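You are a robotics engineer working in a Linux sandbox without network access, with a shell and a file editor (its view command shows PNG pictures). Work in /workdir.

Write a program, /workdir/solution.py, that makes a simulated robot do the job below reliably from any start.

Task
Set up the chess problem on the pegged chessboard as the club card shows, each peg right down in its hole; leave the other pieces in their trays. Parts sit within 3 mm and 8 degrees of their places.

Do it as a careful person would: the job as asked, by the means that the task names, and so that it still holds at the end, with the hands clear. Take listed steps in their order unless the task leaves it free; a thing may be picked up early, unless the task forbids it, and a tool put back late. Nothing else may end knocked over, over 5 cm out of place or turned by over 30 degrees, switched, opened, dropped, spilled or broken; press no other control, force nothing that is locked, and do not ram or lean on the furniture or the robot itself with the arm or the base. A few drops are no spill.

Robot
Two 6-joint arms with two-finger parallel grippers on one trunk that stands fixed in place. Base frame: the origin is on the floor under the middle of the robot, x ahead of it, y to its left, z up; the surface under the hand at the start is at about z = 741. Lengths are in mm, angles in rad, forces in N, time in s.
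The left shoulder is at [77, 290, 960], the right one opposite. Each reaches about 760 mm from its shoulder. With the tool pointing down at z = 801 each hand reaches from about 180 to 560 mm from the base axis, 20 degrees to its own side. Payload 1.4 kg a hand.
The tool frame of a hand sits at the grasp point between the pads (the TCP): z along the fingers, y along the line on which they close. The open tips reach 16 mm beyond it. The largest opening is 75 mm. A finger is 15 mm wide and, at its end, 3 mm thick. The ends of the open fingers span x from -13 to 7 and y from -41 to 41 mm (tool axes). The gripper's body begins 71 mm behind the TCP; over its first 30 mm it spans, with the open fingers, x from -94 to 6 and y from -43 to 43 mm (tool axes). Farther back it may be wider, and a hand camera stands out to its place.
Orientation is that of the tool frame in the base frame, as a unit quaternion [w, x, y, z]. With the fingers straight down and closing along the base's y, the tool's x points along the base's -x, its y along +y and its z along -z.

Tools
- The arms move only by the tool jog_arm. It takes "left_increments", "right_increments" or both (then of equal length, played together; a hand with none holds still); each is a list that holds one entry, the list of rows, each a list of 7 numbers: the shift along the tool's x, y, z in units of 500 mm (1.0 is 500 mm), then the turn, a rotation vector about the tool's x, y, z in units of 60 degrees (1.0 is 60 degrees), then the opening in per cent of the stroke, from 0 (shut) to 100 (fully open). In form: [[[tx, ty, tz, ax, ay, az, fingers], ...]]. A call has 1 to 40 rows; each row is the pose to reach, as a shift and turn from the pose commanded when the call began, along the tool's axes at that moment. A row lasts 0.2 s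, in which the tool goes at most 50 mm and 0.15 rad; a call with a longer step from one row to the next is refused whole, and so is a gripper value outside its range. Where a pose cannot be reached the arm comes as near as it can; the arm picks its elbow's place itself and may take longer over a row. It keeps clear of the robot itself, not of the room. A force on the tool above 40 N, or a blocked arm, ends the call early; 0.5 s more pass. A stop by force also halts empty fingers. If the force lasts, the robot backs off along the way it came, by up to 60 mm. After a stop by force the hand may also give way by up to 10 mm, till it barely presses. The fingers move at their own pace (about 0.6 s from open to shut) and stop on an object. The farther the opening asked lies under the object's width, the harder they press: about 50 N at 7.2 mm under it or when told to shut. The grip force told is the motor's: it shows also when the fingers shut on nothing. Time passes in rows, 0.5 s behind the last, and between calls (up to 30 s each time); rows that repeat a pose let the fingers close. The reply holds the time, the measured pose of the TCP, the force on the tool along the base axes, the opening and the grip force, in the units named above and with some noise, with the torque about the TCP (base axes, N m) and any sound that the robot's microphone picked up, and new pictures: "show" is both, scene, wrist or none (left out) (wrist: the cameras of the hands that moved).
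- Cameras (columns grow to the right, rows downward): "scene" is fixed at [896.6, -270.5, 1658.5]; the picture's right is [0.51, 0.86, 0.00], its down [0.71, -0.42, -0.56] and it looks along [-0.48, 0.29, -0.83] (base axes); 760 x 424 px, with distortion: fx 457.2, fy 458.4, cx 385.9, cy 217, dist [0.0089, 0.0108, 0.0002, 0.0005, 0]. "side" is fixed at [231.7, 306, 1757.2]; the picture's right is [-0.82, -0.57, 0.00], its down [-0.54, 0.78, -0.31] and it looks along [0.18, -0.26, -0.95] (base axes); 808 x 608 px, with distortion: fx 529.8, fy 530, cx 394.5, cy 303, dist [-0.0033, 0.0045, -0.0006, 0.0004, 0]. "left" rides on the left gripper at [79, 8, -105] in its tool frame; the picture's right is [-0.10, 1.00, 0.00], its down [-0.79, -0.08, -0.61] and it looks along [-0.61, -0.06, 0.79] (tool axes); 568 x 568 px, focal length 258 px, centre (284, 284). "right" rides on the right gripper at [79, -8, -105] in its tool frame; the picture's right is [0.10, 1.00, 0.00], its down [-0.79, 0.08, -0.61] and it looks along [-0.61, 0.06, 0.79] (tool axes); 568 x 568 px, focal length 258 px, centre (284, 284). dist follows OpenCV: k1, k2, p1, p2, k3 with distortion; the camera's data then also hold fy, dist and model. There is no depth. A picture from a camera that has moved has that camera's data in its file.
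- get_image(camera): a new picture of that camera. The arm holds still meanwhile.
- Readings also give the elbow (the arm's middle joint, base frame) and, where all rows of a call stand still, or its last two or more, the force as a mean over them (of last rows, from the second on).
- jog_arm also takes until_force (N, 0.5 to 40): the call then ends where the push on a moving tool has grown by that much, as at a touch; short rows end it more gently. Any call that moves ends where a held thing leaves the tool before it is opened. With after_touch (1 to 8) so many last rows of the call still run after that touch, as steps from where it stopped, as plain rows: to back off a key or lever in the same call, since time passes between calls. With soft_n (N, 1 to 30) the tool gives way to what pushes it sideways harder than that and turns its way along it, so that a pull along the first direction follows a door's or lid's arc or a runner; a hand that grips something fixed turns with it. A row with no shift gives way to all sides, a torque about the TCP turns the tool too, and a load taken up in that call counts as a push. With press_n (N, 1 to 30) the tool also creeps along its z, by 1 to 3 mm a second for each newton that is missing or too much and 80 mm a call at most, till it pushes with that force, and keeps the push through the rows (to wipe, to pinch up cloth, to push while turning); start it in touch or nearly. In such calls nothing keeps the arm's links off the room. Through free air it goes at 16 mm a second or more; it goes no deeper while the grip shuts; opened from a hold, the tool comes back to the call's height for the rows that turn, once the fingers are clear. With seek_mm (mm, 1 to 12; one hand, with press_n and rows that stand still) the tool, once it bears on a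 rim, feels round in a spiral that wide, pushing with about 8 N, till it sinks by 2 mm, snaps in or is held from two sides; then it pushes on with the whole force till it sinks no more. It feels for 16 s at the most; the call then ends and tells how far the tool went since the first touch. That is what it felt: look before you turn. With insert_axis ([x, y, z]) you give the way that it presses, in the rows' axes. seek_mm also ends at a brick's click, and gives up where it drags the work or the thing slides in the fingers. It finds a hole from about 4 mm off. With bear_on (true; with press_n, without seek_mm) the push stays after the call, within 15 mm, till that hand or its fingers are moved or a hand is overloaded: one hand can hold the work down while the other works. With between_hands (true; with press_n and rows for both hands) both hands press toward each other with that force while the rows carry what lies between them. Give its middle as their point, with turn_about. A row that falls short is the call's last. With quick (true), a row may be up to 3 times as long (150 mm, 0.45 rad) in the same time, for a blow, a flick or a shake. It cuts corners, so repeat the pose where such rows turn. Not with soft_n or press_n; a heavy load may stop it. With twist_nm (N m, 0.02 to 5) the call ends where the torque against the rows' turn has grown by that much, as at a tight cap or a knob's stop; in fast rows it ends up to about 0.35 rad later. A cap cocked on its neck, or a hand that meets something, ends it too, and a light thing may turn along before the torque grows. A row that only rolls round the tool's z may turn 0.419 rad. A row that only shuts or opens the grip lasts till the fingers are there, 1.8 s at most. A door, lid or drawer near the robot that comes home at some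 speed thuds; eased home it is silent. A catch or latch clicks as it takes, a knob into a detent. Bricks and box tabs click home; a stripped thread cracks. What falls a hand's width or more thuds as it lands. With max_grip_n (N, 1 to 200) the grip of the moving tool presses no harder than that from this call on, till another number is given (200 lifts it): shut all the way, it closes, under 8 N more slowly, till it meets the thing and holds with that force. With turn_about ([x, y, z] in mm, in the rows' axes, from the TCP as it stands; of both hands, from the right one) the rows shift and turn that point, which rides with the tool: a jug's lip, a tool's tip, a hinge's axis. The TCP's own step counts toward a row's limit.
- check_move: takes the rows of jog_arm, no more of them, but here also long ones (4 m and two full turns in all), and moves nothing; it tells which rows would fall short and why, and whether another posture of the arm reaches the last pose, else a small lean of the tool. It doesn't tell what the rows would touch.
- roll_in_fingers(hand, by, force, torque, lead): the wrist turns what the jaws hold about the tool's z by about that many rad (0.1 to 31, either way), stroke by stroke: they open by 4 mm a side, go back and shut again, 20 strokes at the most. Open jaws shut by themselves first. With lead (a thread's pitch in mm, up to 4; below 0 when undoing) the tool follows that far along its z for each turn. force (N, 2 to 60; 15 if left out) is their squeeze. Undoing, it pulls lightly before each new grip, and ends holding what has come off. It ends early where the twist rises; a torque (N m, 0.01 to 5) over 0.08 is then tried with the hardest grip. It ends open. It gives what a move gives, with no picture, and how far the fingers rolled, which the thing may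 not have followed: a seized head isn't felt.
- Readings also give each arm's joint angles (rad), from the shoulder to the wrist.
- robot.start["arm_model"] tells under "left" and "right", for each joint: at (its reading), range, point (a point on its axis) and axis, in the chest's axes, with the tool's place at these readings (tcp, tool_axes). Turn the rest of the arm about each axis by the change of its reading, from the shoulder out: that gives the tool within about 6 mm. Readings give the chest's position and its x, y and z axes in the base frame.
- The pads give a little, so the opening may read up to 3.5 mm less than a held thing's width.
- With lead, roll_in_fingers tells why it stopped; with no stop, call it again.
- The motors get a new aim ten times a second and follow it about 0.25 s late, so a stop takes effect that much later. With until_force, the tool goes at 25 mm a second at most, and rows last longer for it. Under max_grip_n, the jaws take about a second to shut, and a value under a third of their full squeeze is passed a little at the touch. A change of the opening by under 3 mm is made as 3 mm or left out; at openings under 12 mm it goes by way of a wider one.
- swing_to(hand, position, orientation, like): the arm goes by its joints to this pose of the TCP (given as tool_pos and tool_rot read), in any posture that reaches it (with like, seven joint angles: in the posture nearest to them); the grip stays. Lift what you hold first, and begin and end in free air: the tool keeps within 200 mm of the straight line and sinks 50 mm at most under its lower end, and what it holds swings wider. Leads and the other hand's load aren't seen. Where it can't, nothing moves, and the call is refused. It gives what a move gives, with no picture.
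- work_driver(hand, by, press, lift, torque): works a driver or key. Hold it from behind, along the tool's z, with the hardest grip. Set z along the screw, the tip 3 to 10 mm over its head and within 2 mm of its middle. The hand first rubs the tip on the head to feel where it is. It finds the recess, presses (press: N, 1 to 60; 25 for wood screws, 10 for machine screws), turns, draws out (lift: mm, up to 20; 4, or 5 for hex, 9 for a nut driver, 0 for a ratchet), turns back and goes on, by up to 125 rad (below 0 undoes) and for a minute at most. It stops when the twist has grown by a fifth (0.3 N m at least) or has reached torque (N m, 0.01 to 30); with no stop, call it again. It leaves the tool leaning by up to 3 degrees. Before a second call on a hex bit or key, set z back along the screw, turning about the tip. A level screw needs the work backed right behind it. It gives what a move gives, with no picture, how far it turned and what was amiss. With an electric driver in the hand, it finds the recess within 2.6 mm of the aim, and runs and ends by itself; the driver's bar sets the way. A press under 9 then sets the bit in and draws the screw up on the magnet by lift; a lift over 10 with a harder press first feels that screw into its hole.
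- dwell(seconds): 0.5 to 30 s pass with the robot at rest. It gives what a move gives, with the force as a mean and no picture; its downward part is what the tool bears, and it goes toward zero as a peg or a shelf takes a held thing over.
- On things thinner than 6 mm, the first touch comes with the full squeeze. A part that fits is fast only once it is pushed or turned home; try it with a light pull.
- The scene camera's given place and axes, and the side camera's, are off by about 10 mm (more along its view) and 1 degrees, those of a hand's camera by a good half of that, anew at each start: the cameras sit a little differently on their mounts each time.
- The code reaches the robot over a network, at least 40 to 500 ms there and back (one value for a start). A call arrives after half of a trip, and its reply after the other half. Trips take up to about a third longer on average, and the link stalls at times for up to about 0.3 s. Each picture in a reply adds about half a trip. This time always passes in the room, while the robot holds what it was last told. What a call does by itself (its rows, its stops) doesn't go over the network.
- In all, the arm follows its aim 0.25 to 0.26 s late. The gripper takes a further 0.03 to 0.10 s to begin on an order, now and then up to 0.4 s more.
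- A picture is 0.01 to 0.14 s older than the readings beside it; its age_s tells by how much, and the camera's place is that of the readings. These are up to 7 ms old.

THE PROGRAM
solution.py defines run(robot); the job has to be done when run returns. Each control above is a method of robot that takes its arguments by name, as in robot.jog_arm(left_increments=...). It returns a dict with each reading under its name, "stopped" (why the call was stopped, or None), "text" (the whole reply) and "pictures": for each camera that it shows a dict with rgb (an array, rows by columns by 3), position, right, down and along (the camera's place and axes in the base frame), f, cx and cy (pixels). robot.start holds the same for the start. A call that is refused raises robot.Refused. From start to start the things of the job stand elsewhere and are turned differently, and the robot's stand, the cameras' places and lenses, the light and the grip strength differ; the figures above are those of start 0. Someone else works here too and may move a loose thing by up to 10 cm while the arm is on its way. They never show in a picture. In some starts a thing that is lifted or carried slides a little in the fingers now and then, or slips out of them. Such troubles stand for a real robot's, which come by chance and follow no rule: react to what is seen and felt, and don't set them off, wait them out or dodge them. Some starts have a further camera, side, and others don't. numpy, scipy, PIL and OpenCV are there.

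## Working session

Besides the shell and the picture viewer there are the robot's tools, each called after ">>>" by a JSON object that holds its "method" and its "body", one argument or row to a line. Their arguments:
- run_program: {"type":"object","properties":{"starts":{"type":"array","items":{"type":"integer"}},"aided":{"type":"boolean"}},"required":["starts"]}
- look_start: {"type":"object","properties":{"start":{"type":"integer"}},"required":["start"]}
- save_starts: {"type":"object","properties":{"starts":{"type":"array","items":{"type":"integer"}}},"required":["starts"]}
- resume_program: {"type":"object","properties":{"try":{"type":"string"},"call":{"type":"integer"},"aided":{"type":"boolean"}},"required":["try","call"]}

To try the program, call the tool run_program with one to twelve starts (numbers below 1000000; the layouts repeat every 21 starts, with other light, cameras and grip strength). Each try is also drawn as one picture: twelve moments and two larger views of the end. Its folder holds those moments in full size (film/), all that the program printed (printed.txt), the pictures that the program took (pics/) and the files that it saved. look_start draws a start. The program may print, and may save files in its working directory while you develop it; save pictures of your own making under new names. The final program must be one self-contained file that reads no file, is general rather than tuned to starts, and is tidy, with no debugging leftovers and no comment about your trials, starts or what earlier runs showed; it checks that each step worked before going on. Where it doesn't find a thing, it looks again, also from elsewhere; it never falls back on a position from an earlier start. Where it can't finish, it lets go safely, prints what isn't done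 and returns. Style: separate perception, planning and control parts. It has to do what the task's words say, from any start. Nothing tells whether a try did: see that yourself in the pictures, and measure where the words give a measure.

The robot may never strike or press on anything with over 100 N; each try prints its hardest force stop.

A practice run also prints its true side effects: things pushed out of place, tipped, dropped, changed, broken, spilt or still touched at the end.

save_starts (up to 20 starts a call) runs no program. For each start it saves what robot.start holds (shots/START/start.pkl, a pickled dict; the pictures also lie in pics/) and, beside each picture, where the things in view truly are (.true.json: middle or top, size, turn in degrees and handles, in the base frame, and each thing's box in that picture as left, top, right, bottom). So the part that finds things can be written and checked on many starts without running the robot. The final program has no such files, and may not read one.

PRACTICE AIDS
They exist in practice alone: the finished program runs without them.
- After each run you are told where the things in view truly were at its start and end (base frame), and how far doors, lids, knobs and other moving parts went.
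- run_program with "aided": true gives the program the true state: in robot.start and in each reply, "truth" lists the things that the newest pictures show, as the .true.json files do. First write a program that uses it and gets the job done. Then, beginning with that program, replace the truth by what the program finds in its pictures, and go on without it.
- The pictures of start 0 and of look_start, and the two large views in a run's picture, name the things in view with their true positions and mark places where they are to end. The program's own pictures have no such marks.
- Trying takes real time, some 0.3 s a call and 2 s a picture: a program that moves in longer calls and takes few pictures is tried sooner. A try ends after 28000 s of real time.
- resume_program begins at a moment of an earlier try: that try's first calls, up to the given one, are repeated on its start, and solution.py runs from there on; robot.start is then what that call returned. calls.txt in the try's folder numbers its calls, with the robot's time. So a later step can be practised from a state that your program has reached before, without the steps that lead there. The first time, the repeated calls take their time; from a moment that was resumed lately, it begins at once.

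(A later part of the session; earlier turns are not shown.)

```bash
cd /workdir && wc -l src/*.py && cat src/m_handling.py
```

```text
   186 src/a_geometry.py
   128 src/b_things.py
   251 src/c_camera.py
   314 src/d_furniture.py
   366 src/e_pieces.py
    98 src/f_card.py
   140 src/g_scene.py
   148 src/h_clearance.py
    92 src/i_paths.py
   338 src/j_grasps.py
   103 src/k_arm.py
   149 src/l_crew.py
   258 src/m_handling.py
   170 src/n_job.py
  2741 total
# ======================================================================================
# Control: handling a piece.
# ======================================================================================

class Handler:
    """Handles one piece with one hand. At a hole, the other hand's camera helps."""

    FIRM_GRIP, LOOSE_GRIP = 34.0, 6.0

    def __init__(self, crew, piece, hold):
        self.crew, self.scene, self.piece, self.hold = crew, crew.scene, piece, hold
        self.hand, self.arm = hold.hand, crew.arms[hold.hand]
        self.goal = piece.frame @ hold.tool  # The tool pose that is being worked toward.
        self.grip = None  # While the piece is held: the piece as it lies in the tool's frame.

    def _aim_at_piece(self, least_agreement=Tracker.GOOD_FIT):
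        """Looks at the resting piece; returns the tool pose for the hold."""
        view = self.crew.look(self.hand, self.piece.middle)
        spot = self.piece.at(self.hold.height)
        seen, agreement = self.scene.sighted([view], self.piece, self.hold.height)
        if self.scene.lose_vanished([view], spot) or agreement < least_agreement:
            raise Setback(f"things round the {self.piece} aren't where they were")
        return shifted(self.piece.frame @ self.hold.tool, seen.at(self.hold.height) - spot + (self.arm.tool - view.tool)[:3, 3])

    def _reach(self):
        """Brings the hand down to the hold in stages, looking at each; returns the way back up."""
        goal = self.goal
        up = unit(UP - goal[:3, 1] * goal[2, 1])
        top = out_of(self.piece.frame, self.piece.shape.corners)[:, 2].max()
        clear = up * (top + 11 - out_of(goal, FINGERTIP * UP)[2])
        self.crew.park(OTHER[self.hand])
        self.crew.travel(self.hand, shifted(goal, clear + 30 * up), self.hold.opening, 20.0)
        self.arm.glide(shifted(self._aim_at_piece(), clear))
        goal = self._aim_at_piece()
        self.arm.settle(goal[:3, 3] + clear - 3 * up, tolerance=(1.0, 1.0, 3.0))
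        self.arm.nudge(goal[:3, 3] + up - self.arm.tool[:3, 3], 4.0)
        tolerance = np.array([1.2, 1.2, 2.0 if self.piece.upright else 0.9])
        for tries, leniency in ((3, [0.3, 0.3, 0.3]), (2, [0.8, 0.8, 1.6]), (2, [2.0, 2.0, 3.0])):
            self.arm.settle(goal[:3, 3], tolerance=tolerance, tries=tries)
            goal = self._aim_at_piece(0.8 * Tracker.GOOD_FIT)
            if norm((goal[:3, 3] - self.arm.tool[:3, 3]) / (tolerance + leniency)) < 1:
                return clear
        raise Setback(f"the fingers don't get down to the {self.piece}")

    def shove(self, stroke):
        clear = self._reach()
        end = self.arm.tool[:3, 3] + stroke
        self.arm.nudge(stroke, 2.0)
        self.arm.nudge(max((end - self.arm.tool[:3, 3]) @ unit(stroke), 0) * unit(stroke), 2.0)
        self.arm.rise(clear[2] + 20)
        height = self.hold.height
        seen, agreement = self.scene.sighted([self.crew.look(self.hand, end)], self.piece, height)
        if agreement > Tracker.GOOD_FIT and norm(seen.at(height) - self.piece.at(height)) < 2.5:
            raise Setback(f"the shove hasn't moved the {self.piece}")

    def pick(self):
        self._reach()
        self.arm.set_fingers(0.0, max_grip_n=self.FIRM_GRIP)
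        self.scene.pieces.remove(self.piece)
        grip = replace(self.piece, frame=inverse(self.hold.tool))
        turn = turn_of(aligning(grip.axis, grip.axis * [1, abs(grip.axis[1]) > 0.85, 1]))
        self.grip = grip.moved(np.r_[0, 0, 0, turn], grip.at(self.hold.height))
        self._check_fingers()
        self.arm.rise(16, 4.0)
        self.arm.rise(14, 7.0)
        self._measure([self.crew.look(self.hand, self.piece.middle)])

    @property
    def held(self):
        """The held piece, where it is now."""
        return replace(self.grip, frame=self.arm.tool @ self.grip.frame)

    def _check_fingers(self):
        if self.arm.opening < 4:
            raise Setback(f"the {self.piece} isn't in the fingers")

    def _measure(self, views, doubt=1.0):
        """Measures how the piece lies in the fingers; the first view is this hand's."""
        self._check_fingers()
        held, axes = self.held, views[0].tool[:3, :3]
        off_middle, most = self.grip.at(self.hold.height)[1], 0.7 if held.shape.round else 3.0
        held.frame = shifted(held.frame, (np.clip(off_middle, -most, most) - off_middle) * axes[:, 1])
        seen, agreement = Tracker(self.scene, views, held).follow_held(held, held.at(self.hold.height), axes, doubt)
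        if agreement < Tracker.GOOD_FIT:
            raise Setback(f"the {self.piece} isn't seen in the fingers")
        self.grip = replace(seen, frame=inverse(self.arm.tool) @ seen.frame)

    def _carry(self, tool):
        self.crew.travel(self.hand, tool, margin=16.0, load=placed(self.grip.frame, self.grip.shape.balls))
        self._check_fingers()

    def _let_go(self, opening):
        """Opens the fingers and takes them up, clear of the piece."""
        self.piece.frame, self.grip = self.held.frame, None
        self.scene.pieces.append(self.piece)
        self.arm.set_fingers(opening)
        self.arm.rise(42)

    def lay_down(self, *choices):
        """Lays the held piece down like one of some stops, from the first list that has a feasible one."""
        for stops in choices:
            tool = plan_laying(self.crew.room(self.hand), self.grip, self.arm.opening, stops)
            if tool is not None:
                break
        else:
            raise Setback(f"there is no way to lay the {self.piece} down")
        self.goal = tool
        self._carry(shifted(tool, 45 * UP))
        self.crew.look(self.hand, tool[:3, 3])
        self.arm.glide(shifted(tool, 3 * UP))
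        self.arm.settle(tool[:3, 3], tolerance=(4.0, 4.0, 1.0), tries=3)
        self._let_go(self.arm.opening + 12)

    def _plan_entry(self, hole, near=None):
        plan = plan_entry(Room(self.scene, self.arm.eye), self.grip, self.hold.height, self.arm.opening, hole, near)
        if plan is None:
            raise Setback(f"the {self.piece} can't be set in as it is held")
        self.goal = plan[0]
        return plan

    def _watch(self, hole):
        """Measures the held piece with both cameras; returns where its peg's tip is from the hole."""
        self._measure([self.crew.look(hand, hole) for hand in (self.hand, OTHER[self.hand])], 0.6)
        if self.crew.confused:
            raise Setback("the board isn't where it was")
        return self.held.at(0.0) - hole

    def _post_lookout(self, entry):
        """Brings the other camera to where it will see the peg go in."""
        lookout = best_lookout(self.crew.room(OTHER[self.hand]), replace(self.grip, frame=entry @ self.grip.frame),
                               (entry @ self.arm.eye.mount)[:3, 3], placed(entry, hand_balls(self.hand, self.arm.opening)))
        if lookout is None:
            raise Setback("the other camera has no sight of the hole")
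        self.crew.travel(OTHER[self.hand], lookout)

    def _come_over(self, hole):
        """Brings the peg over a hole and the other camera beside it; returns the opening to let go
        with. Where the piece turns out to lie otherwise in the fingers, the hand comes in anew."""
        entry, _ = self._plan_entry(hole)
        for _ in range(4):
            self.crew.park(OTHER[self.hand])
            self._carry(shifted(entry, 32 * UP))
            self._measure([self.crew.look(self.hand, hole)])
            entry, _ = self._plan_entry(hole, entry)
            if self.arm.turn_to(entry) > 14 * DEG:
                continue
            self.arm.glide(shifted(entry, 15 * UP))
            self._post_lookout(entry)
            self._watch(hole)
            entry, opening = self._plan_entry(hole, entry)
            if self.arm.turn_to(entry) < 14 * DEG:
                self.arm.glide(shifted(entry, 6 * UP), 4.0)
                return opening
        raise Setback(f"the {self.piece} doesn't stay put in the fingers")

    def _aim_tip(self, hole):
        """Brings the peg's tip just over the hole's middle."""
        for tolerance in (0.8, 0.9, 1.1, 1.3):
            tip = self.held.at(0.0) - hole
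            if tip[2] < 4 < norm(tip[:2]):
                self.arm.rise(7 - tip[2], 3.0)
            self.arm.settle(hole + 2.5 * UP, self.grip.at(0.0), (0.5, 0.5, 1.6))
            if norm(self._watch(hole)[:2]) < tolerance:
                break

    def _lower_tip(self, hole, depth):
        """Lowers the peg's tip to a depth in the hole, or till it is held up. Returns how deep it is
        seen in the hole, whose place then also tells how the piece leans."""
        travel = self.held.at(0.0)[2] - hole[2] + depth + 9
        while travel > 1 and not self.arm.resists(-UP):
            miss = hole - depth * UP - self.held.at(0.0)
            if miss[2] > -0.7:
                break
            sink = min(max(-miss[2], 1.0), 4.0, travel)
            self.arm.nudge(0.5 * level(miss).clip(-1.5, 1.5) - sink * UP, 2.0)
            travel -= sink
        tip = self._watch(hole)
        if tip[2] > -1.5 or norm(tip[:2]) > max(3.0, 0.5 - 0.8 * tip[2]):
            return 0.0
        self._peg_is_at(hole + tip[2] / 2 * UP)
        return -tip[2]

    def _peg_is_at(self, place):
        """Takes the piece to have swung in the fingers so that its axis runs through a place."""
        pivot = self.grip.at(self.hold.height)
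        swing = aligning(self.grip.axis, pivot - into(self.arm.tool, place))
        self.grip = self.grip.moved(np.r_[0, 0, 0, turn_of(swing)], pivot)

    def _stand_up(self, hole, depth):
        """With the peg's tip in the hole, leads the piece upright; it swings in the loosened grip."""
        self.arm.set_fingers(0.0, max_grip_n=self.LOOSE_GRIP)
        pivot, tip = self.grip.at(self.hold.height), hole - np.clip(depth - 1, 3.5, 6) * UP
        for axis in (unit(self.held.axis + UP), UP):
            self.arm.settle(tip + self.hold.height * axis, pivot, (1.5, 1.5, 2.0), 3)
        self._peg_is_at(tip)

    def _enter(self, hole):
        """Sets the peg's tip into the hole, stands the piece up and lowers it; tells if it is in."""
        self._aim_tip(hole)
        for upright in np.array([5, 5.5, 7]) * DEG:
            lean = angle_between(self.held.axis, UP)
            depth = self._lower_tip(hole, np.interp(lean / DEG, [5, 10, 25], [6.5, 5.0, 3.5]))
            if not depth:
                break
            if angle_between(self.held.axis, UP) < upright:
                return self._lower_tip(hole, PEG_LENGTH) > 6
            self._stand_up(hole, depth)
        return False

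    def _back_out(self, hole):
        """Lifts the peg clear of the board, takes a firm grip again and measures the piece."""
        self.arm.rise(5 + max(hole[2] - self.held.at(0.0)[2], 0), 3.0)
        self.arm.set_fingers(0.0, max_grip_n=self.FIRM_GRIP)
        self._watch(hole)

    def set_in(self, hole):
        """Sets the held piece right down in a hole, lets go and checks that it sits there."""
        opening, planned = self._come_over(hole), self.grip
        for misses in itertools.count(1):
            if self._enter(hole):
                break
            self._back_out(hole)
            if misses == 6:
                raise Setback(f"the peg of the {self.piece} doesn't go in")
            if misses == 3:
                self.scene.failed_poses.append(self.goal)
            if misses == 3 or angle_between(self.grip.axis, planned.axis) > 10 * DEG:
                opening, planned = self._come_over(hole), self.grip
        self._let_go(opening)
        if not self.scene.check_seat([self.crew.look(hand, hole) for hand in HANDS], self.piece, hole):
            raise Setback(f"the {self.piece} isn't seen sitting in its hole")

    def recover(self, stops):
        """After a setback: gets the hand clear and lays down what it still holds."""
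        for _ in range(3):
            self.scene.failed_poses.append(self.goal)
            if self.grip is not None and self.arm.opening < 4:
                self.piece.frame, self.grip = self.held.frame, None
                self.scene.lose(self.piece)
            try:
                if self.arm.tool[2, 3] < TABLE + OVER_ANY_PIECE:
                    self.arm.rise(25)
                self.crew.park(OTHER[self.hand])
                if self.grip is not None:
                    self.lay_down(stops)
                return
            except Setback as setback:
                print(f"Trying another way out, as {setback}.")
        if self.grip is not None:
            self._put_down_here()

    def _put_down_here(self):
        """Lowers the held piece to just above whatever is beneath it, and lets go."""
        drops = np.arange(0, 400, 2.0)
        balls = np.vstack([hand_balls(self.hand, self.arm.opening + 8), placed(self.grip.frame, self.grip.shape.balls)])
        gaps = self.crew.room(self.hand).gap(shifted(self.arm.tool, -np.outer(drops, UP)), balls)
        self.arm.nudge(-drops[np.argmax(gaps < 2)] * UP, 6.0)
        self._let_go(self.arm.opening + 8)
```

```bash
cd /workdir && cat src/n_job.py src/l_crew.py
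```

```text
# ======================================================================================
# Control: the job.
# ======================================================================================

class Job:
    """Fills the card's squares, far ones first, and looks again after every setback."""

    MOST_STEPS = 12  # For one square.

    def __init__(self, robot):
        self.crew = Crew(robot)
        self.scene, self.steps = self.crew.scene, {}

    def _occupant(self, square):
        """The right piece if it sits on its square, else None."""
        hole = self.scene.board.hole(square)
        return next((piece for piece in self.scene.pieces
                     if piece.name == self.scene.problem[square] and piece.sits_in(hole)), None)

    def open_squares(self):
        """The squares still to be filled: those far off and those that will be hemmed in come first."""
        holes = {square: self.scene.board.hole(square) for square in self.scene.problem}
        urgency = {square: hole[0] + 12 * sum(norm(hole - other) < 1.2 * SQUARE for other in holes.values())
                   for square, hole in holes.items() if self._occupant(square) is None}
        return sorted(urgency, key=urgency.get, reverse=True)

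    def _candidates(self, square):
        placed_well = [self._occupant(other) for other in self.scene.problem]
        return [piece for piece in self.scene.pieces if piece.name == self.scene.problem[square] and piece not in placed_well]

    def _router(self, piece, ignore=()):
        return Router(self.scene, [arm.eye for arm in self.crew.arms.values()], piece, ignore)

    def _search_for(self, square):
        """Looks for a piece for a square: where it was last seen, then all over the table."""
        for piece in [lost for lost in self.scene.lost if lost.name == self.scene.problem[square]]:
            self.crew.examine(piece, (-50, -15, 20, 55), 170)
        board = self.scene.board
        fronts = [pose(about(UP, -np.pi / 2), board.frame[:3, 3] + [-240, aside, 0]) for aside in (-200, 200)]
        for frame in [tray.frame for tray in self.scene.trays] + [board.frame] + fronts:
            if not self._candidates(square):
                self.crew.survey(frame, True, (50 - 5 * (self.steps[square] % 4)) * DEG)
        if not self._candidates(square):
            self.steps[square] += self.MOST_STEPS // 3
            raise Setback(f"the {' '.join(self.scene.problem[square])} isn't found")

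    def _handle(self, router, plan):
        """Carries out a route's next move, or a shove."""
        handler = Handler(self.crew, router.piece, plan.hold)
        try:
            if isinstance(plan, Shove):
                handler.shove(plan.stroke)
                return
            handler.pick()
            if plan.stop.upright:
                handler.set_in(plan.stop.at(PEG_LENGTH))
            else:
                handler.lay_down([plan.stop], router.table_spots)
        except Setback:
            handler.recover(router.table_spots)
            raise

    def _make_way(self, router):
        """For a piece that is hard to take: moves a needed neighbour that is in the way to a spare
        hole, or shoves the piece. Tells if it did either."""
        piece = router.piece
        needed = [other for square in self.open_squares() for other in self._candidates(square) if other is not piece]
        for other in needed:
            if norm(other.middle - piece.middle) < 200 and self._router(piece, [other]).taking_risk + 1.2 < router.taking_risk:
                its_router = self._router(other)
                route = its_router.route_to(its_router.spare_holes)
                if route.hold is not None:
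                    self._handle(its_router, route)
                    return True
        shove = Shove() if piece.upright else plan_shove(router.rooms.values(), piece)
        if shove.risk + 0.6 < router.taking_risk:
            self._handle(router, shove)
            return True
        return False

    def _advance(self, square):
        """Takes a piece one move nearer to a square."""
        hole = self.scene.board.hole(square)
        self.steps[square] += 1
        if not self._candidates(square):
            self._search_for(square)
            return
        piece = min(self._candidates(square), key=lambda piece: norm(piece.middle - hole) - 150 * piece.upright - 2000 * min(piece.agreement, 0.68))
        if not self.scene.is_seated(piece):
            self.crew.examine(piece)
            if piece not in self.scene.pieces:
                return
        router = self._router(piece)
        if router.taking_risk < 1.6 or not self._make_way(router):
            route = router.route_to([standing_in(piece, hole)])
            if route.hold is None:
                self.steps[square] += self.MOST_STEPS // 3
                raise Setback(f"there is no way for the {piece} to {square}")
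            self._handle(router, route)

    def _persist(self, step, *choices):
        """Carries out a step with each of some choices in turn, till it works."""
        for choice in choices[:-1]:
            try:
                return step(choice)
            except Setback as setback:
                print(f"Looking again, as {setback}.")
        return step(choices[-1])

    def take_stock(self):
        """Finds board, trays and pieces. Pieces that were set on the board are taken to have gone with it."""
        seated = [replace(piece, frame=inverse(self.scene.board.frame) @ piece.frame)
                  for piece in self.scene.pieces + self.scene.lost if self.scene.is_seated(piece)]
        self._persist(self.crew.find_furniture, 4, 6, 8)
        self.scene.pieces = [replace(piece, frame=self.scene.board.frame @ piece.frame) for piece in seated]
        self.scene.problem = self.scene.problem or self.crew.read_card()
        if seated:
            self.crew.inspect_board()
        for tray in sorted(self.scene.trays, key=lambda tray: -tray.frame[1, 3]):
            self._persist(partial(self.crew.survey, tray.frame, True), 40 * DEG, 30 * DEG)
        self.steps, self.crew.surprises = dict.fromkeys(self.scene.problem, 0), 0

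    def work(self):
        """Works till a look over the board shows the job done, which it tells, or till it is stuck."""
        inspections = 0
        while not self.crew.confused and inspections < 4:
            squares = [square for square in self.open_squares() if self.steps[square] < self.MOST_STEPS]
            if self.open_squares() and not squares:
                break
            try:
                if squares:
                    self._advance(squares[0])
                else:
                    inspections += 1
                    self.crew.inspect_board()
                    if not self.open_squares():
                        return True
            except Setback as setback:
                print(f"Looking again, as {setback}.")
        return False

    def clear_hands(self):
        for hand in HANDS * 2:
            try:
                self.crew.park(hand)
            except Setback as setback:
                print(f"The {hand} hand isn't out of the way yet, as {setback}.")

    def undone(self):
        """What is left to do, in words."""
        if self.scene.board is None or not self.scene.problem:
            return "the board, the trays or the card couldn't be made out"
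        return ", ".join(f"no {' '.join(self.scene.problem[square])} is seen on {square}"
                         for square in self.open_squares()) or "the last look over the board"


def run(robot):
    job = Job(robot)
    for _ in range(4):
        try:
            job.take_stock()
            done = job.work()
        except Setback as setback:
            print(f"Starting over, as {setback}.")
            done = False
        job.clear_hands()
        if done:
            print("The problem is set up.")
            return
    print(f"Not done: {job.undone()}.")
# ======================================================================================
# Control: looking around.
# ======================================================================================

class Crew:
    """Both arms in their scene: moves them through free air and has them look at things."""

    def __init__(self, robot):
        self.scene = Scene()
        self.arms = {hand: Arm(robot, hand) for hand in HANDS}
        self.surprises = 0  # How often the board or a tray wasn't seen where it was expected.

    @property
    def confused(self):
        return self.surprises >= 4

    def room(self, hand):
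        return Room(self.scene, self.arms[hand].eye, self.arms[OTHER[hand]].tool)

    def travel(self, hand, tool, opening=FULL_OPENING, margin=25.0, load=None):
        """Takes a hand to a pose through free air, with an opening or with a load."""
        arm = self.arms[hand]
        if load is None:
            balls = hand_balls(hand, arm.opening, opening)
        else:
            balls = np.vstack([hand_balls(hand, arm.opening), load])
        room = self.room(hand)
        way = plan_way(room, arm.tool, room.within_reach(tool), balls, margin)
        if way is None:
            raise Setback(f"there is no free way for the {hand} arm")
        if load is None:
            if arm.aim != opening and way[0, 2, 3] > arm.tool[2, 3] + margin / 2:
                arm.follow(way[:1], 15.0)
            arm.aim = opening
        arm.follow(way)

    def park(self, hand):
        """Takes an empty hand out of the way; where that is blocked, it first edges into the open."""
        arm, place = self.arms[hand], parked(self.scene, hand)
        for tries_left in (3, 2, 1, 0):
            try:
                if norm(arm.tool[:3, 3] - place[:3, 3]) > 40:
                    self.travel(hand, place)
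                return
            except Setback:
                if not tries_left:
                    raise
                arm.nudge(way_out(self.room(hand), arm.tool, hand_balls(hand, arm.opening)), 6.0)

    def hand_for(self, spot):
        """The hand that is nearer to a spot; the other one makes way."""
        hand = min(HANDS, key=lambda hand: norm(spot - shoulder(hand)))
        self.park(OTHER[hand])
        return hand

    def look(self, hand, point):
        """A new view whose pose is corrected by the landmarks near a point."""
        arm, other = self.arms[hand], self.arms[OTHER[hand]]
        view = arm.look()
        view.block(placed(other.tool, hand_balls(other.hand, other.opening), 2.0))
        expected, landmarks = view.tool, self.scene.landmarks_near(point)
        arm.eye.locate(view, landmarks)
        self.surprises += is_missing(view, landmarks[0]) or norm((view.tool - expected)[:3, 3]) > 18
        return view

    def look_at(self, hand, target, distance, turn, elevation):
        """A view of a target, from a direction turned aside from the arm's own."""
        heading = bearing(target - shoulder(hand)) + turn
        tool = best_viewpoint(self.room(hand), target, distance, heading, elevation, self.arms[hand].tool)
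        if tool is None:
            raise Setback(f"the {hand} arm has no place to look from")
        self.travel(hand, tool)
        return self.look(hand, target)

    def _get_bearings(self, hand, least):
        """Looks over the table, at least so many times, till the camera's mount and the board are found."""
        arm, views = self.arms[hand], []
        self.park(OTHER[hand])
        for tool in overviews(hand):
            self.travel(hand, tool)
            views.append(arm.look())
            mount = measure_mount(views) if len(views) >= least else None
            if mount is None:
                continue
            arm.eye.mount = mount
            for view in views:
                view.mount = mount
            seen = [frame for frame in map(Board.search, views) if frame is not None]
            if len(seen) >= 2:
                self.scene.board = self.scene.board or Board(set_level(seen[-1]))
                return [view for view in views if arm.eye.locate_afresh(view, self.scene.board)]
        raise Setback(f"the {hand} camera doesn't find the board")

    def find_furniture(self, looks):
        """Finds the board and the trays, with all that was known of them and of the arms' errors forgotten."""
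        self.scene.forget()
        for arm in self.arms.values():
            arm.eye.errors = ArmErrors(arm.hand)
        views = [view for hand in HANDS for view in self._get_bearings(hand, looks)]
        self.scene.trays = Tray.search(views, self.scene.board)
        if len(self.scene.trays) < 2:
            raise Setback("a tray isn't found")

    def read_card(self):
        """Looks at the card from one place after another till its diagram is clear."""
        card = Card(self.scene.board)
        for number, (distance, turn, hand) in enumerate(itertools.product((390, 460), (0, 14, -14), HANDS[::-1])):
            self.park(OTHER[hand])
            card.take_in(self.look_at(hand, card.middle + 50 * EY, distance, turn * DEG, 28 * DEG))
            problem = card.read(1.25 - 0.02 * number) if number else None
            if problem:
                return problem
        raise Setback("the card can't be read")

    def survey(self, frame, afresh=False, turn=40 * DEG):
        """Searches the table round a frame's origin for the lost pieces or, afresh, for any."""
        hand = self.hand_for(frame[:3, 3])
        corners = out_of(frame, rectangle(np.array([0, -15]), np.array([50, 55]), RACK_TOP))
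        views = [self.look_at(hand, corner, 275, side * turn, 60 * DEG) for side in (-1, 1) for corner in corners[::-side]]
        spots = out_of(frame, lattice(np.arange(-215, 216, 3), np.arange(-230, 165, 3)))
        self.scene.search([view for view in views if view.located], spots, afresh)

    def examine(self, piece, turns=(-42, 42), radius=120):
        """Has a close look at a piece's place: measures the piece, checks its neighbours and
        searches there for what is lost."""
        spot = level(piece.middle) + (TABLE + 20) * UP
        hand = self.hand_for(spot)
        views = [self.look_at(hand, spot, 230, turn * DEG, 58 * DEG) for turn in turns]
        if not any(view.located for view in views):
            self.surprises += 1
            raise Setback(f"nothing round the {piece} is where it was")
        self.scene.lose_vanished(views, spot)
        if piece in self.scene.pieces:
            self.scene.refit(views, piece)
        spots = lattice(*[np.arange(-radius, radius + 1, 3)] * 2)
        self.scene.search(views, spot + spots[norm(spots) < radius])

    def inspect_board(self):
        """Looks over the board and gives up each piece that isn't right down in its hole any more."""
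        middle, views = out_of(self.scene.board.frame, BOARD_TOP * UP), []
        for hand in HANDS:
            self.park(OTHER[hand])
            views += [self.look_at(hand, middle + [ahead, 50 * SIDE[hand], 0], 240, turn * SIDE[hand] * DEG, 45 * DEG)
                      for ahead, turn in ((-60, 30), (60, 30), (60, -35), (-60, -35))]
        for hole, piece in itertools.product(map(self.scene.board.hole, SQUARES), list(self.scene.pieces)):
            if piece.sits_in(hole):
                showing = [view for view in views if view.shows(piece.at([PEG_LENGTH, piece.shape.length])).all()]
                showing.sort(key=lambda view: norm(view.eye - hole) / norm(level(unit(view.eye - hole))))
                self.scene.check_seat(showing[:3] or views, piece, hole)
```

```bash
cd /workdir && cat src/k_arm.py src/g_scene.py src/h_clearance.py
```

```text
# ======================================================================================
# Control: one arm.
# ======================================================================================

class Setback(Exception):
    """A step didn't work; the scene has to be looked at again."""


class Arm:
    """Moves a hand to true poses, closing the loop on its readings, and takes its pictures."""

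    MOST_PUSH = 10.0

    def __init__(self, robot, hand):
        self.robot, self.hand = robot, hand
        self._take_in(robot.start)
        self.command, self.aim = self.reading, FULL_OPENING
        picture = (robot.start if hand in robot.start["pictures"] else robot.get_image(camera=hand))["pictures"][hand]
        self.eye = Eye(hand, picture, self.reading)

    def _take_in(self, reply):
        joints = np.delete(np.array(reply[f"{self.hand}_joint angles"], float), 2)
        self.reading = pose(tool_at(self.hand, joints)[:3, :3], reply[f"{self.hand}_tool_pos"])
        self.opening = float(reply[f"{self.hand}_grip_width"])
        self.force = np.array(reply.get(f"{self.hand}_mean force", reply[f"{self.hand}_contact_force"]), float)

    @property
    def tool(self):
        return self.eye.errors.true_pose(self.reading)

    def turn_to(self, tool):
        return norm(twist_between(self.tool, tool)[3:])

    def resists(self, way):
        """Tells if something pushes back against a direction by more than the joints' friction does."""
        return -self.force @ unit(way) > self.MOST_PUSH

    def _play(self, commands, **options):
        """Runs through commanded poses, a row each; returns the last reply."""
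        for begin in range(0, len(commands), 40):
            batch = np.array(commands[begin:begin + 40])
            steps = inverse(self.command) @ batch
            rows = np.c_[steps[:, :3, 3] / 500, turn_of(steps) / (60 * DEG),
                         np.full(len(steps), np.clip(100 * self.aim / FULL_OPENING, 0, 100))]
            try:
                reply = self.robot.jog_arm(**{f"{self.hand}_increments": [rows.tolist()]}, **options)
            except self.robot.Refused as refusal:
                raise Setback(f"the {self.hand} arm refused a move: {refusal}") from None
            self._take_in(reply)
            self.command = batch[-1]
            if reply["stopped"] or "would meet" in reply["text"] or norm(self.command[:3, 3] - self.reading[:3, 3]) > 40:
                self._take_in(self.robot.dwell(seconds=1.0))
                self.command = self.reading
                raise Setback(f"the {self.hand} arm stopped short ({reply['stopped'] or 'out of reach'})")
        return reply

    def follow(self, tools, step=30.0):
        """Goes through true tool poses, at most a step (mm) a row."""
        sag = np.clip(self.command[2, 3] - self.reading[2, 3], 0, 15) * UP
        fine = [self.command]
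        for reading in self.eye.errors.reading_for(np.array(tools)):
            fine.extend(straight(fine[-1], shifted(reading, sag), step / 5, 0.025))
        commands = [self.command]
        for here, following in zip(fine, fine[1:]):
            twist = twist_between(commands[-1], following)
            if norm(twist[:3]) > step or norm(twist[3:]) > 0.125:
                commands.append(here)
        self._play(commands[1:] + fine[-1:] * 3)

    def nudge(self, shift, step=3.0, turn=(0, 0, 0)):
        """Shifts and turns the commanded pose, which keeps its lead over sag and friction."""
        commands = list(straight(self.command, twisted(self.command, np.r_[shift, turn]), step, 0.05))
        self._play(commands + commands[-1:])

    def rise(self, height, step=5.0):
        """Goes straight up, after giving up any push downward."""
        self.nudge((height + max(self.reading[2, 3] - self.command[2, 3], 0)) * UP, step)

    def glide(self, tool, step=6.0):
        """Goes straight to a true pose nearby."""
        twist = twist_between(self.reading, self.eye.errors.reading_for(tool))
        self.nudge(twist[:3], step, twist[3:] * (norm(twist[3:]) > 1.0 * DEG))

    def settle(self, place, point=(0, 0, 0), tolerance=(0.7, 0.7, 1.5), tries=5):
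        """Brings a point of the tool to a true place against sag and friction, but no farther down
        than onto what lies beneath."""
        for _ in range(tries):
            miss = place - out_of(self.tool, point)
            if self.resists(-UP):
                miss[2] = max(miss[2], 0)
            if norm(miss / tolerance) < 1:
                break
            self.nudge(0.9 * miss * (np.abs(miss) > 0.4 * np.array(tolerance)))

    def set_fingers(self, opening, **options):
        self.aim = opening
        self._play([self.command] * 3, **options)

    def look(self):
        reply = self.robot.get_image(camera=self.hand)
        view = self.eye.view(reply["pictures"][self.hand], self.opening)
        self.reading = view.reading
        return view
# ======================================================================================
# Perception: all that is known of the table.
# ======================================================================================

class Eye:
    """A hand's camera: turns its pictures into views and learns where the hand truly is."""

    def __init__(self, hand, picture, reading):
        self.hand, self.errors = hand, ArmErrors(hand)
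        self.mount = self.given_mount = inverse(reading) @ self._given_pose(picture)

    @staticmethod
    def _given_pose(picture):
        axes = np.array([picture[name] for name in ("right", "down", "along")]).T
        return pose(rotation(turn_of(axes)), picture["position"])

    def view(self, picture, opening):
        reading = self._given_pose(picture) @ inverse(self.given_mount)
        return View(picture, self.hand, reading, opening, self.errors.true_pose(reading), self.mount)

    def locate(self, view, landmarks):
        """Corrects the view's pose by landmarks and learns from it; tells if that worked."""
        found = register(view, landmarks, self.errors.doubt(view.reading))
        if found is not None:
            self.errors.learn(view.reading, *found)
        return found is not None

    def locate_afresh(self, view, board):
        """The same by a search for the board, however far off the view's pose is."""
        seen = Board.search(view)
        if seen is not None:
            view.tool = board.frame @ inverse(seen) @ view.tool
        return seen is not None and self.locate(view, [board])


class Scene:
    def __init__(self):
        self.problem = {}  # For each square of the card, its piece's colour and kind.
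        self.forget()

    def forget(self):
        self.board, self.trays, self.pieces = None, [], []
        self.lost = []  # Pieces that are no longer where they were last seen.
        self.failed_poses = []  # Tool poses at which something went wrong.

    def marks(self):
        """Points of board and trays by which a camera finds its place."""
        return np.vstack([landmark.marks for landmark in [self.board] + self.trays])

    def landmarks_near(self, point):
        """The two nearest of board and trays."""
        landmarks = self.trays + [self.board] * (self.board is not None)
        return sorted(landmarks, key=lambda landmark: norm(level(landmark.frame[:3, 3] - point)))[:2]

    def solids(self):
        """The frames of board and trays, each with the boxes that it is made of."""
        boards = [(self.board.frame, [BOARD_BOX])] if self.board else []
        return boards + [(tray.frame, TRAY_BOXES) for tray in self.trays]

    def ground_gap(self, points):
        """How far points lie from the table, the board and the trays; below zero inside them."""
        gap = points[..., 2] - TABLE
        for frame, boxes in self.solids():
            local = into(frame, points)
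            near = (np.abs(local[..., 0]) < 190) & (np.abs(local[..., 1]) < 205) & (local[..., 2] < 100)
            (x, y, z), least = local[near].T.copy(), gap[near]
            for low, high in boxes if len(least) else ():
                beyond = np.array([np.maximum(low[0] - x, x - high[0]), np.maximum(low[1] - y, y - high[1]), z - high[2]])
                least = np.minimum(least, np.sqrt(np.sum(np.maximum(beyond, 0)**2, 0)) + np.minimum(beyond.max(0), 0))
            gap[near] = least
        return gap

    def hides(self, eye, points):
        """Which points lie behind or in the board or a tray."""
        hidden = np.zeros(len(points), bool)
        for frame, boxes in self.solids():
            local = into(frame, points)
            if len(points) and np.abs(local[0]).max() < 230:
                low, high = np.swapaxes(boxes, 0, 1)[:, :, None]
                hidden |= behind_box(into(frame, eye), local, low + 0.4, high - 0.4).any(0)
        return hidden

    def is_seated(self, piece):
        return any(piece.sits_in(self.board.hole(square)) for square in SQUARES)

    def lose(self, piece):
        if piece in self.pieces:
            self.pieces.remove(piece)
        self.lost.append(piece)

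    def sighted(self, views, piece, height=PEG_LENGTH):
        """A resting piece as the views show it, and the share of its outline that lies on edges."""
        return Tracker(self, views, piece).follow(piece, piece.at(height), np.eye(3), Tracker.AT_REST)

    def lose_vanished(self, views, spot):
        """Gives up the loose pieces round a spot whose places the views show empty; tells if any."""
        vanished = []
        for piece in self.pieces:
            if norm(piece.middle - spot) < 190 and not self.is_seated(piece):
                votes = []
                for view in views:
                    core = piece.at(np.linspace(14, piece.shape.length - 8, 10))
                    core = core[view.shows(core) & ~self.hides(view.eye, core - 2 * UP)]
                    votes.extend(sample(evidence_in(view, self)[piece.colour], view.project(core)))
                if len(votes) > 6 and np.mean(votes) < -0.45 and self.sighted(views, piece)[1] < 0.42:
                    vanished.append(piece)
        for piece in vanished:
            self.lose(piece)
        return bool(vanished)

    def refit(self, views, piece):
        """Measures a piece and its kind anew, or gives it up if it isn't there."""
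        study = Study(self, views, piece.colour, [other for other in self.pieces if other is not piece])
        seen = study.identify(piece, 1.12)
        if seen is None:
            self.lose(piece)
        else:
            vars(piece).update(vars(seen))

    def check_seat(self, views, piece, hole):
        """Tells if a piece sits right down in a hole; if not, it is given up."""
        home = standing_in(piece, hole)
        seen, agreement = Tracker(self, views, home).follow(home, hole, np.eye(3), Tracker.IN_HOLE)
        if agreement < Tracker.GOOD_FIT or not seen.sits_in(hole):
            self.lose(piece)
            return False
        piece.frame = standing_in(seen, hole).frame
        return True

    def search(self, views, spots, afresh=False):
        """Searches some spots of the table for the lost pieces or, afresh, for any."""
        for colour in COLOURS:
            shapes = [shape for shape in SHAPES.values()
                      if afresh or any(piece.name == (colour, shape.kind) for piece in self.lost)]
            for piece in Study(self, views, colour, self.pieces).search(spots, shapes) if shapes else ():
                former = [lost for lost in self.lost if lost.name == piece.name]
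                if former:
                    self.lost.remove(min(former, key=lambda lost: norm(lost.middle - piece.middle)))
                if former or afresh:
                    self.pieces.append(piece)
# ======================================================================================
# Planning: room for the hand. Bodies are lists of balls (x, y, z, radius).
# ======================================================================================

def finger_balls():
    """The wedge of the finger on the tool's +y side, with its pad at y = 0."""
    balls = [[x, y, FINGERTIP, 0] for x in (-4.9, 6.3) for y in (0, 2.7)]
    for z in (14.5, 11, 7, 2.8, -3, -10, -18, -27, -37, -48, -60):
        back = np.interp(z, [-57, -38, 2.8, 16], [-92, -55, -17.6, -4.9])
        radius = np.interp(z, [-55, -11, 16], [25, 7.3, 2.7]) / 2
        first, last = back + 1.35 * radius, 6.3 - radius
        balls += [[x, radius, z, radius] for x in np.linspace(first, last, 2 + int((last - first) / (3 + radius)))]
    return np.array(balls)


FINGER = finger_balls()
PALM = np.vstack([np.c_[lattice([-78, -55, -32, -10], [-48, -24, 0, 24, 48], [-86]), np.full(20, 18)],
                  [[-44, 0, z, 38] for z in (-115, -140, -170)],
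                  [[x, 7, -120, 12] for x in (10, 30, 50, 68)], [[86, 7, -114, 19]]])


def hand_balls(hand, *openings):
    finger = np.vstack([FINGER + [0, opening / 2, 0, 0] for opening in openings])
    return np.vstack([finger, finger * [1, -1, 1, 1], PALM * [1, SIDE[hand], 1, 1]])


def placed(frame, balls, margin=0.0):
    """Balls given in a frame, as seen from its parent and grown by a margin."""
    return np.c_[carried(frame, balls), balls[:, 3] + margin]


def link_middles(hand, tools):
    """The middles of balls of LINK_RADIUS along the arm, from its shoulder to its wrist."""
    places = arm_chain(hand, joints_for(hand, tools)[0])[0][..., 1:5, :]
    shares = np.arange(1, 5)[:, None, None] / 4
    middles = places[..., None, :-1, :] * (1 - shares) + places[..., None, 1:, :] * shares
    return middles.reshape(tools.shape[:-2] + (-1, 3))


def free_width(scene, hand):
    """How far the free space reaches to a hand's side: furniture may stand beside the table."""
    if len(scene.trays) < 2:
        return 1e3
    return max(SIDE[hand] * tray.frame[1, 3] for tray in scene.trays) + 265


def parked(scene, hand):
    return pose(facing(0.0), [290, min(350, free_width(scene, hand) - 95) * SIDE[hand], TABLE + 200])


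class Room:
    """The free space for one arm, as the scene and the other arm leave it. With no pose given,
    the other arm is taken to be somewhere about its parking place."""

    LINK_RADIUS, BETWEEN_ARMS = 45.0, 45.0

    def __init__(self, scene, eye, other_tool=None, ignore=()):
        self.scene, self.eye, self.hand = scene, eye, eye.hand
        self.pieces = [piece for piece in scene.pieces if piece not in ignore] + list(filter(scene.is_seated, scene.lost))
        other, margin = OTHER[self.hand], self.BETWEEN_ARMS
        if other_tool is None:
            other_tool, margin = parked(scene, other), 2 * margin
        links = link_middles(other, other_tool)
        self.other = np.vstack([placed(other_tool, hand_balls(other, FULL_OPENING)[::-3], margin),
                                np.c_[links, np.full(len(links), self.LINK_RADIUS + margin)]])

    def joints(self, tools):
        """The joint angles and the arm's slack for true tool poses."""
        return joints_for(self.hand, self.eye.errors.reading_for(tools))

    def within_reach(self, tools):
        """The tool poses, drawn a little toward the shoulder where the arm would fall short."""
        inward = unit(level(shoulder(self.hand) - tools[..., :3, 3]))
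        for _ in range(4):
            tools = shifted(tools, np.clip(4 - self.joints(tools)[1], 0, 8)[..., None] * inward)
        return tools

    def within_width(self, tools, balls, margin):
        """The tool poses, drawn inward where a body on the tool would near the free space's sides."""
        for side in HANDS:
            beyond = (SIDE[side] * carried(tools, balls)[..., 1] + balls[:, 3]).max(-1) - free_width(self.scene, side)
            tools = shifted(tools, np.outer(np.clip(beyond + margin, 0, 60), -SIDE[side] * EY))
        return tools

    def wall_gap(self, points):
        """How far points stay from the robot's trunk, the furniture, the card and the other arm."""
        gap = norm(np.maximum(points[..., ::2] - TRUNK_EDGE, 0)) - 20
        for side in HANDS:
            gap = np.minimum(gap, free_width(self.scene, side) - SIDE[side] * points[..., 1])
        if self.scene.board is not None:
            local = points - self.scene.board.frame[:3, 3]
            to_card = np.maximum((165 - local[..., 0]) * 0.88 + local[..., 2] * 0.48, np.abs(local[..., 1]) - 290)
            gap = np.minimum(gap, to_card)
        near = points[..., 2] > (self.other[:, 2] - self.other[:, 3]).min() - 90
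        gap[near] = np.minimum(gap[near], (cdist(self.other[:, :3], points[near]) - self.other[:, 3:]).min(0))
        return gap

    def piece_gap(self, points, radii):
        flat, radii = points.reshape(-1, 3), np.broadcast_to(radii, points.shape[:-1]).ravel()
        gap = np.full(len(flat), 1e3)
        for piece in self.pieces:
            near = np.flatnonzero(cdist([piece.middle], flat)[0] < radii + piece.shape.length / 2 + 35)
            gap[near] = np.minimum(gap[near], piece.gap(flat[near]))
        return gap.reshape(points.shape[:-1])

    def gaps(self, tools, balls):
        """For tool poses: how far each ball on the tool stays from the ground, and from all else."""
        points, radii = carried(tools, balls), balls[:, 3]
        links = self.wall_gap(link_middles(self.hand, tools)[..., 1::3, :]).min(-1, keepdims=True)
        rest = np.minimum(self.piece_gap(points, radii), self.wall_gap(points)) - radii
        return self.scene.ground_gap(points) - radii, np.minimum(rest, links - self.LINK_RADIUS)

    def gap(self, tools, balls):
        return np.minimum(*self.gaps(tools, balls)).min(-1)

    def risk(self, tools, balls):
        """How tight it is for a body on the tool. The fingertips' place is known best, so they
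        may come nearest to things."""
        ground, rest = self.gaps(tools, balls)
        doubt = np.minimum(np.hypot(balls[:, 0], balls[:, 2] - FINGERTIP) / 90, 1)
        return (0.7 * shortfall(ground, 4 * doubt, 1 + 13 * doubt).max(-1)
                + 1.5 * shortfall(rest, 2.5 + 3 * doubt, 8 + 10 * doubt).max(-1))

    def posture_risk(self, tools, lookout):
        """The risk of nearing the arm's limits, of a wrist that is turned far, of seeing few
        landmarks from a lookout's height above the pose, and of repeating what has failed."""
        joints, slack = joints_for(self.hand, tools)
        near = slack > -60
        if near.any():
            slack[near] = self.joints(tools[near])[1]
        tilt = -np.arcsin(tools[:, 2, 0].clip(-1, 1))
        repeating = sum(np.exp(-np.sum(((tools - failed) / [0.5, 0.5, 0.5, 30])**2, axis=(1, 2)))
                        for failed in self.scene.failed_poses)
        return (shortfall(slack, 7, 40) + 0.03 * joints[:, 5]**2 + 0.15 * ((tilt - 12 * DEG) / (35 * DEG))**2
                + 0.6 * shortfall(self.marks_seen(shifted(tools, lookout * UP)), 0, 9) + 0.7 * repeating)

    def marks_seen(self, tools):
        """How many marks of the board and the trays the camera sees well from each tool pose."""
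        cameras, marks = tools @ self.eye.mount, self.scene.marks()
        local = carried(inverse(cameras), marks)
        aside, down, ahead = np.abs(local[..., 0]), local[..., 1], local[..., 2]
        return np.sum((np.maximum(aside, -down) < 1.05 * ahead) & (down < np.maximum(aside - 0.3 * ahead, 0))
                      & (cameras[:, 2, 3:] - marks[:, 2] > 0.22 * norm(local)) & (ahead < 400), axis=1)


def shortfall(value, needed, wanted):
    """Zero from the wanted value on, one at the needed value, infinite below it."""
    return np.where(value < needed, np.inf, np.clip((wanted - value) / (wanted - needed), 0, 1)**2)
```

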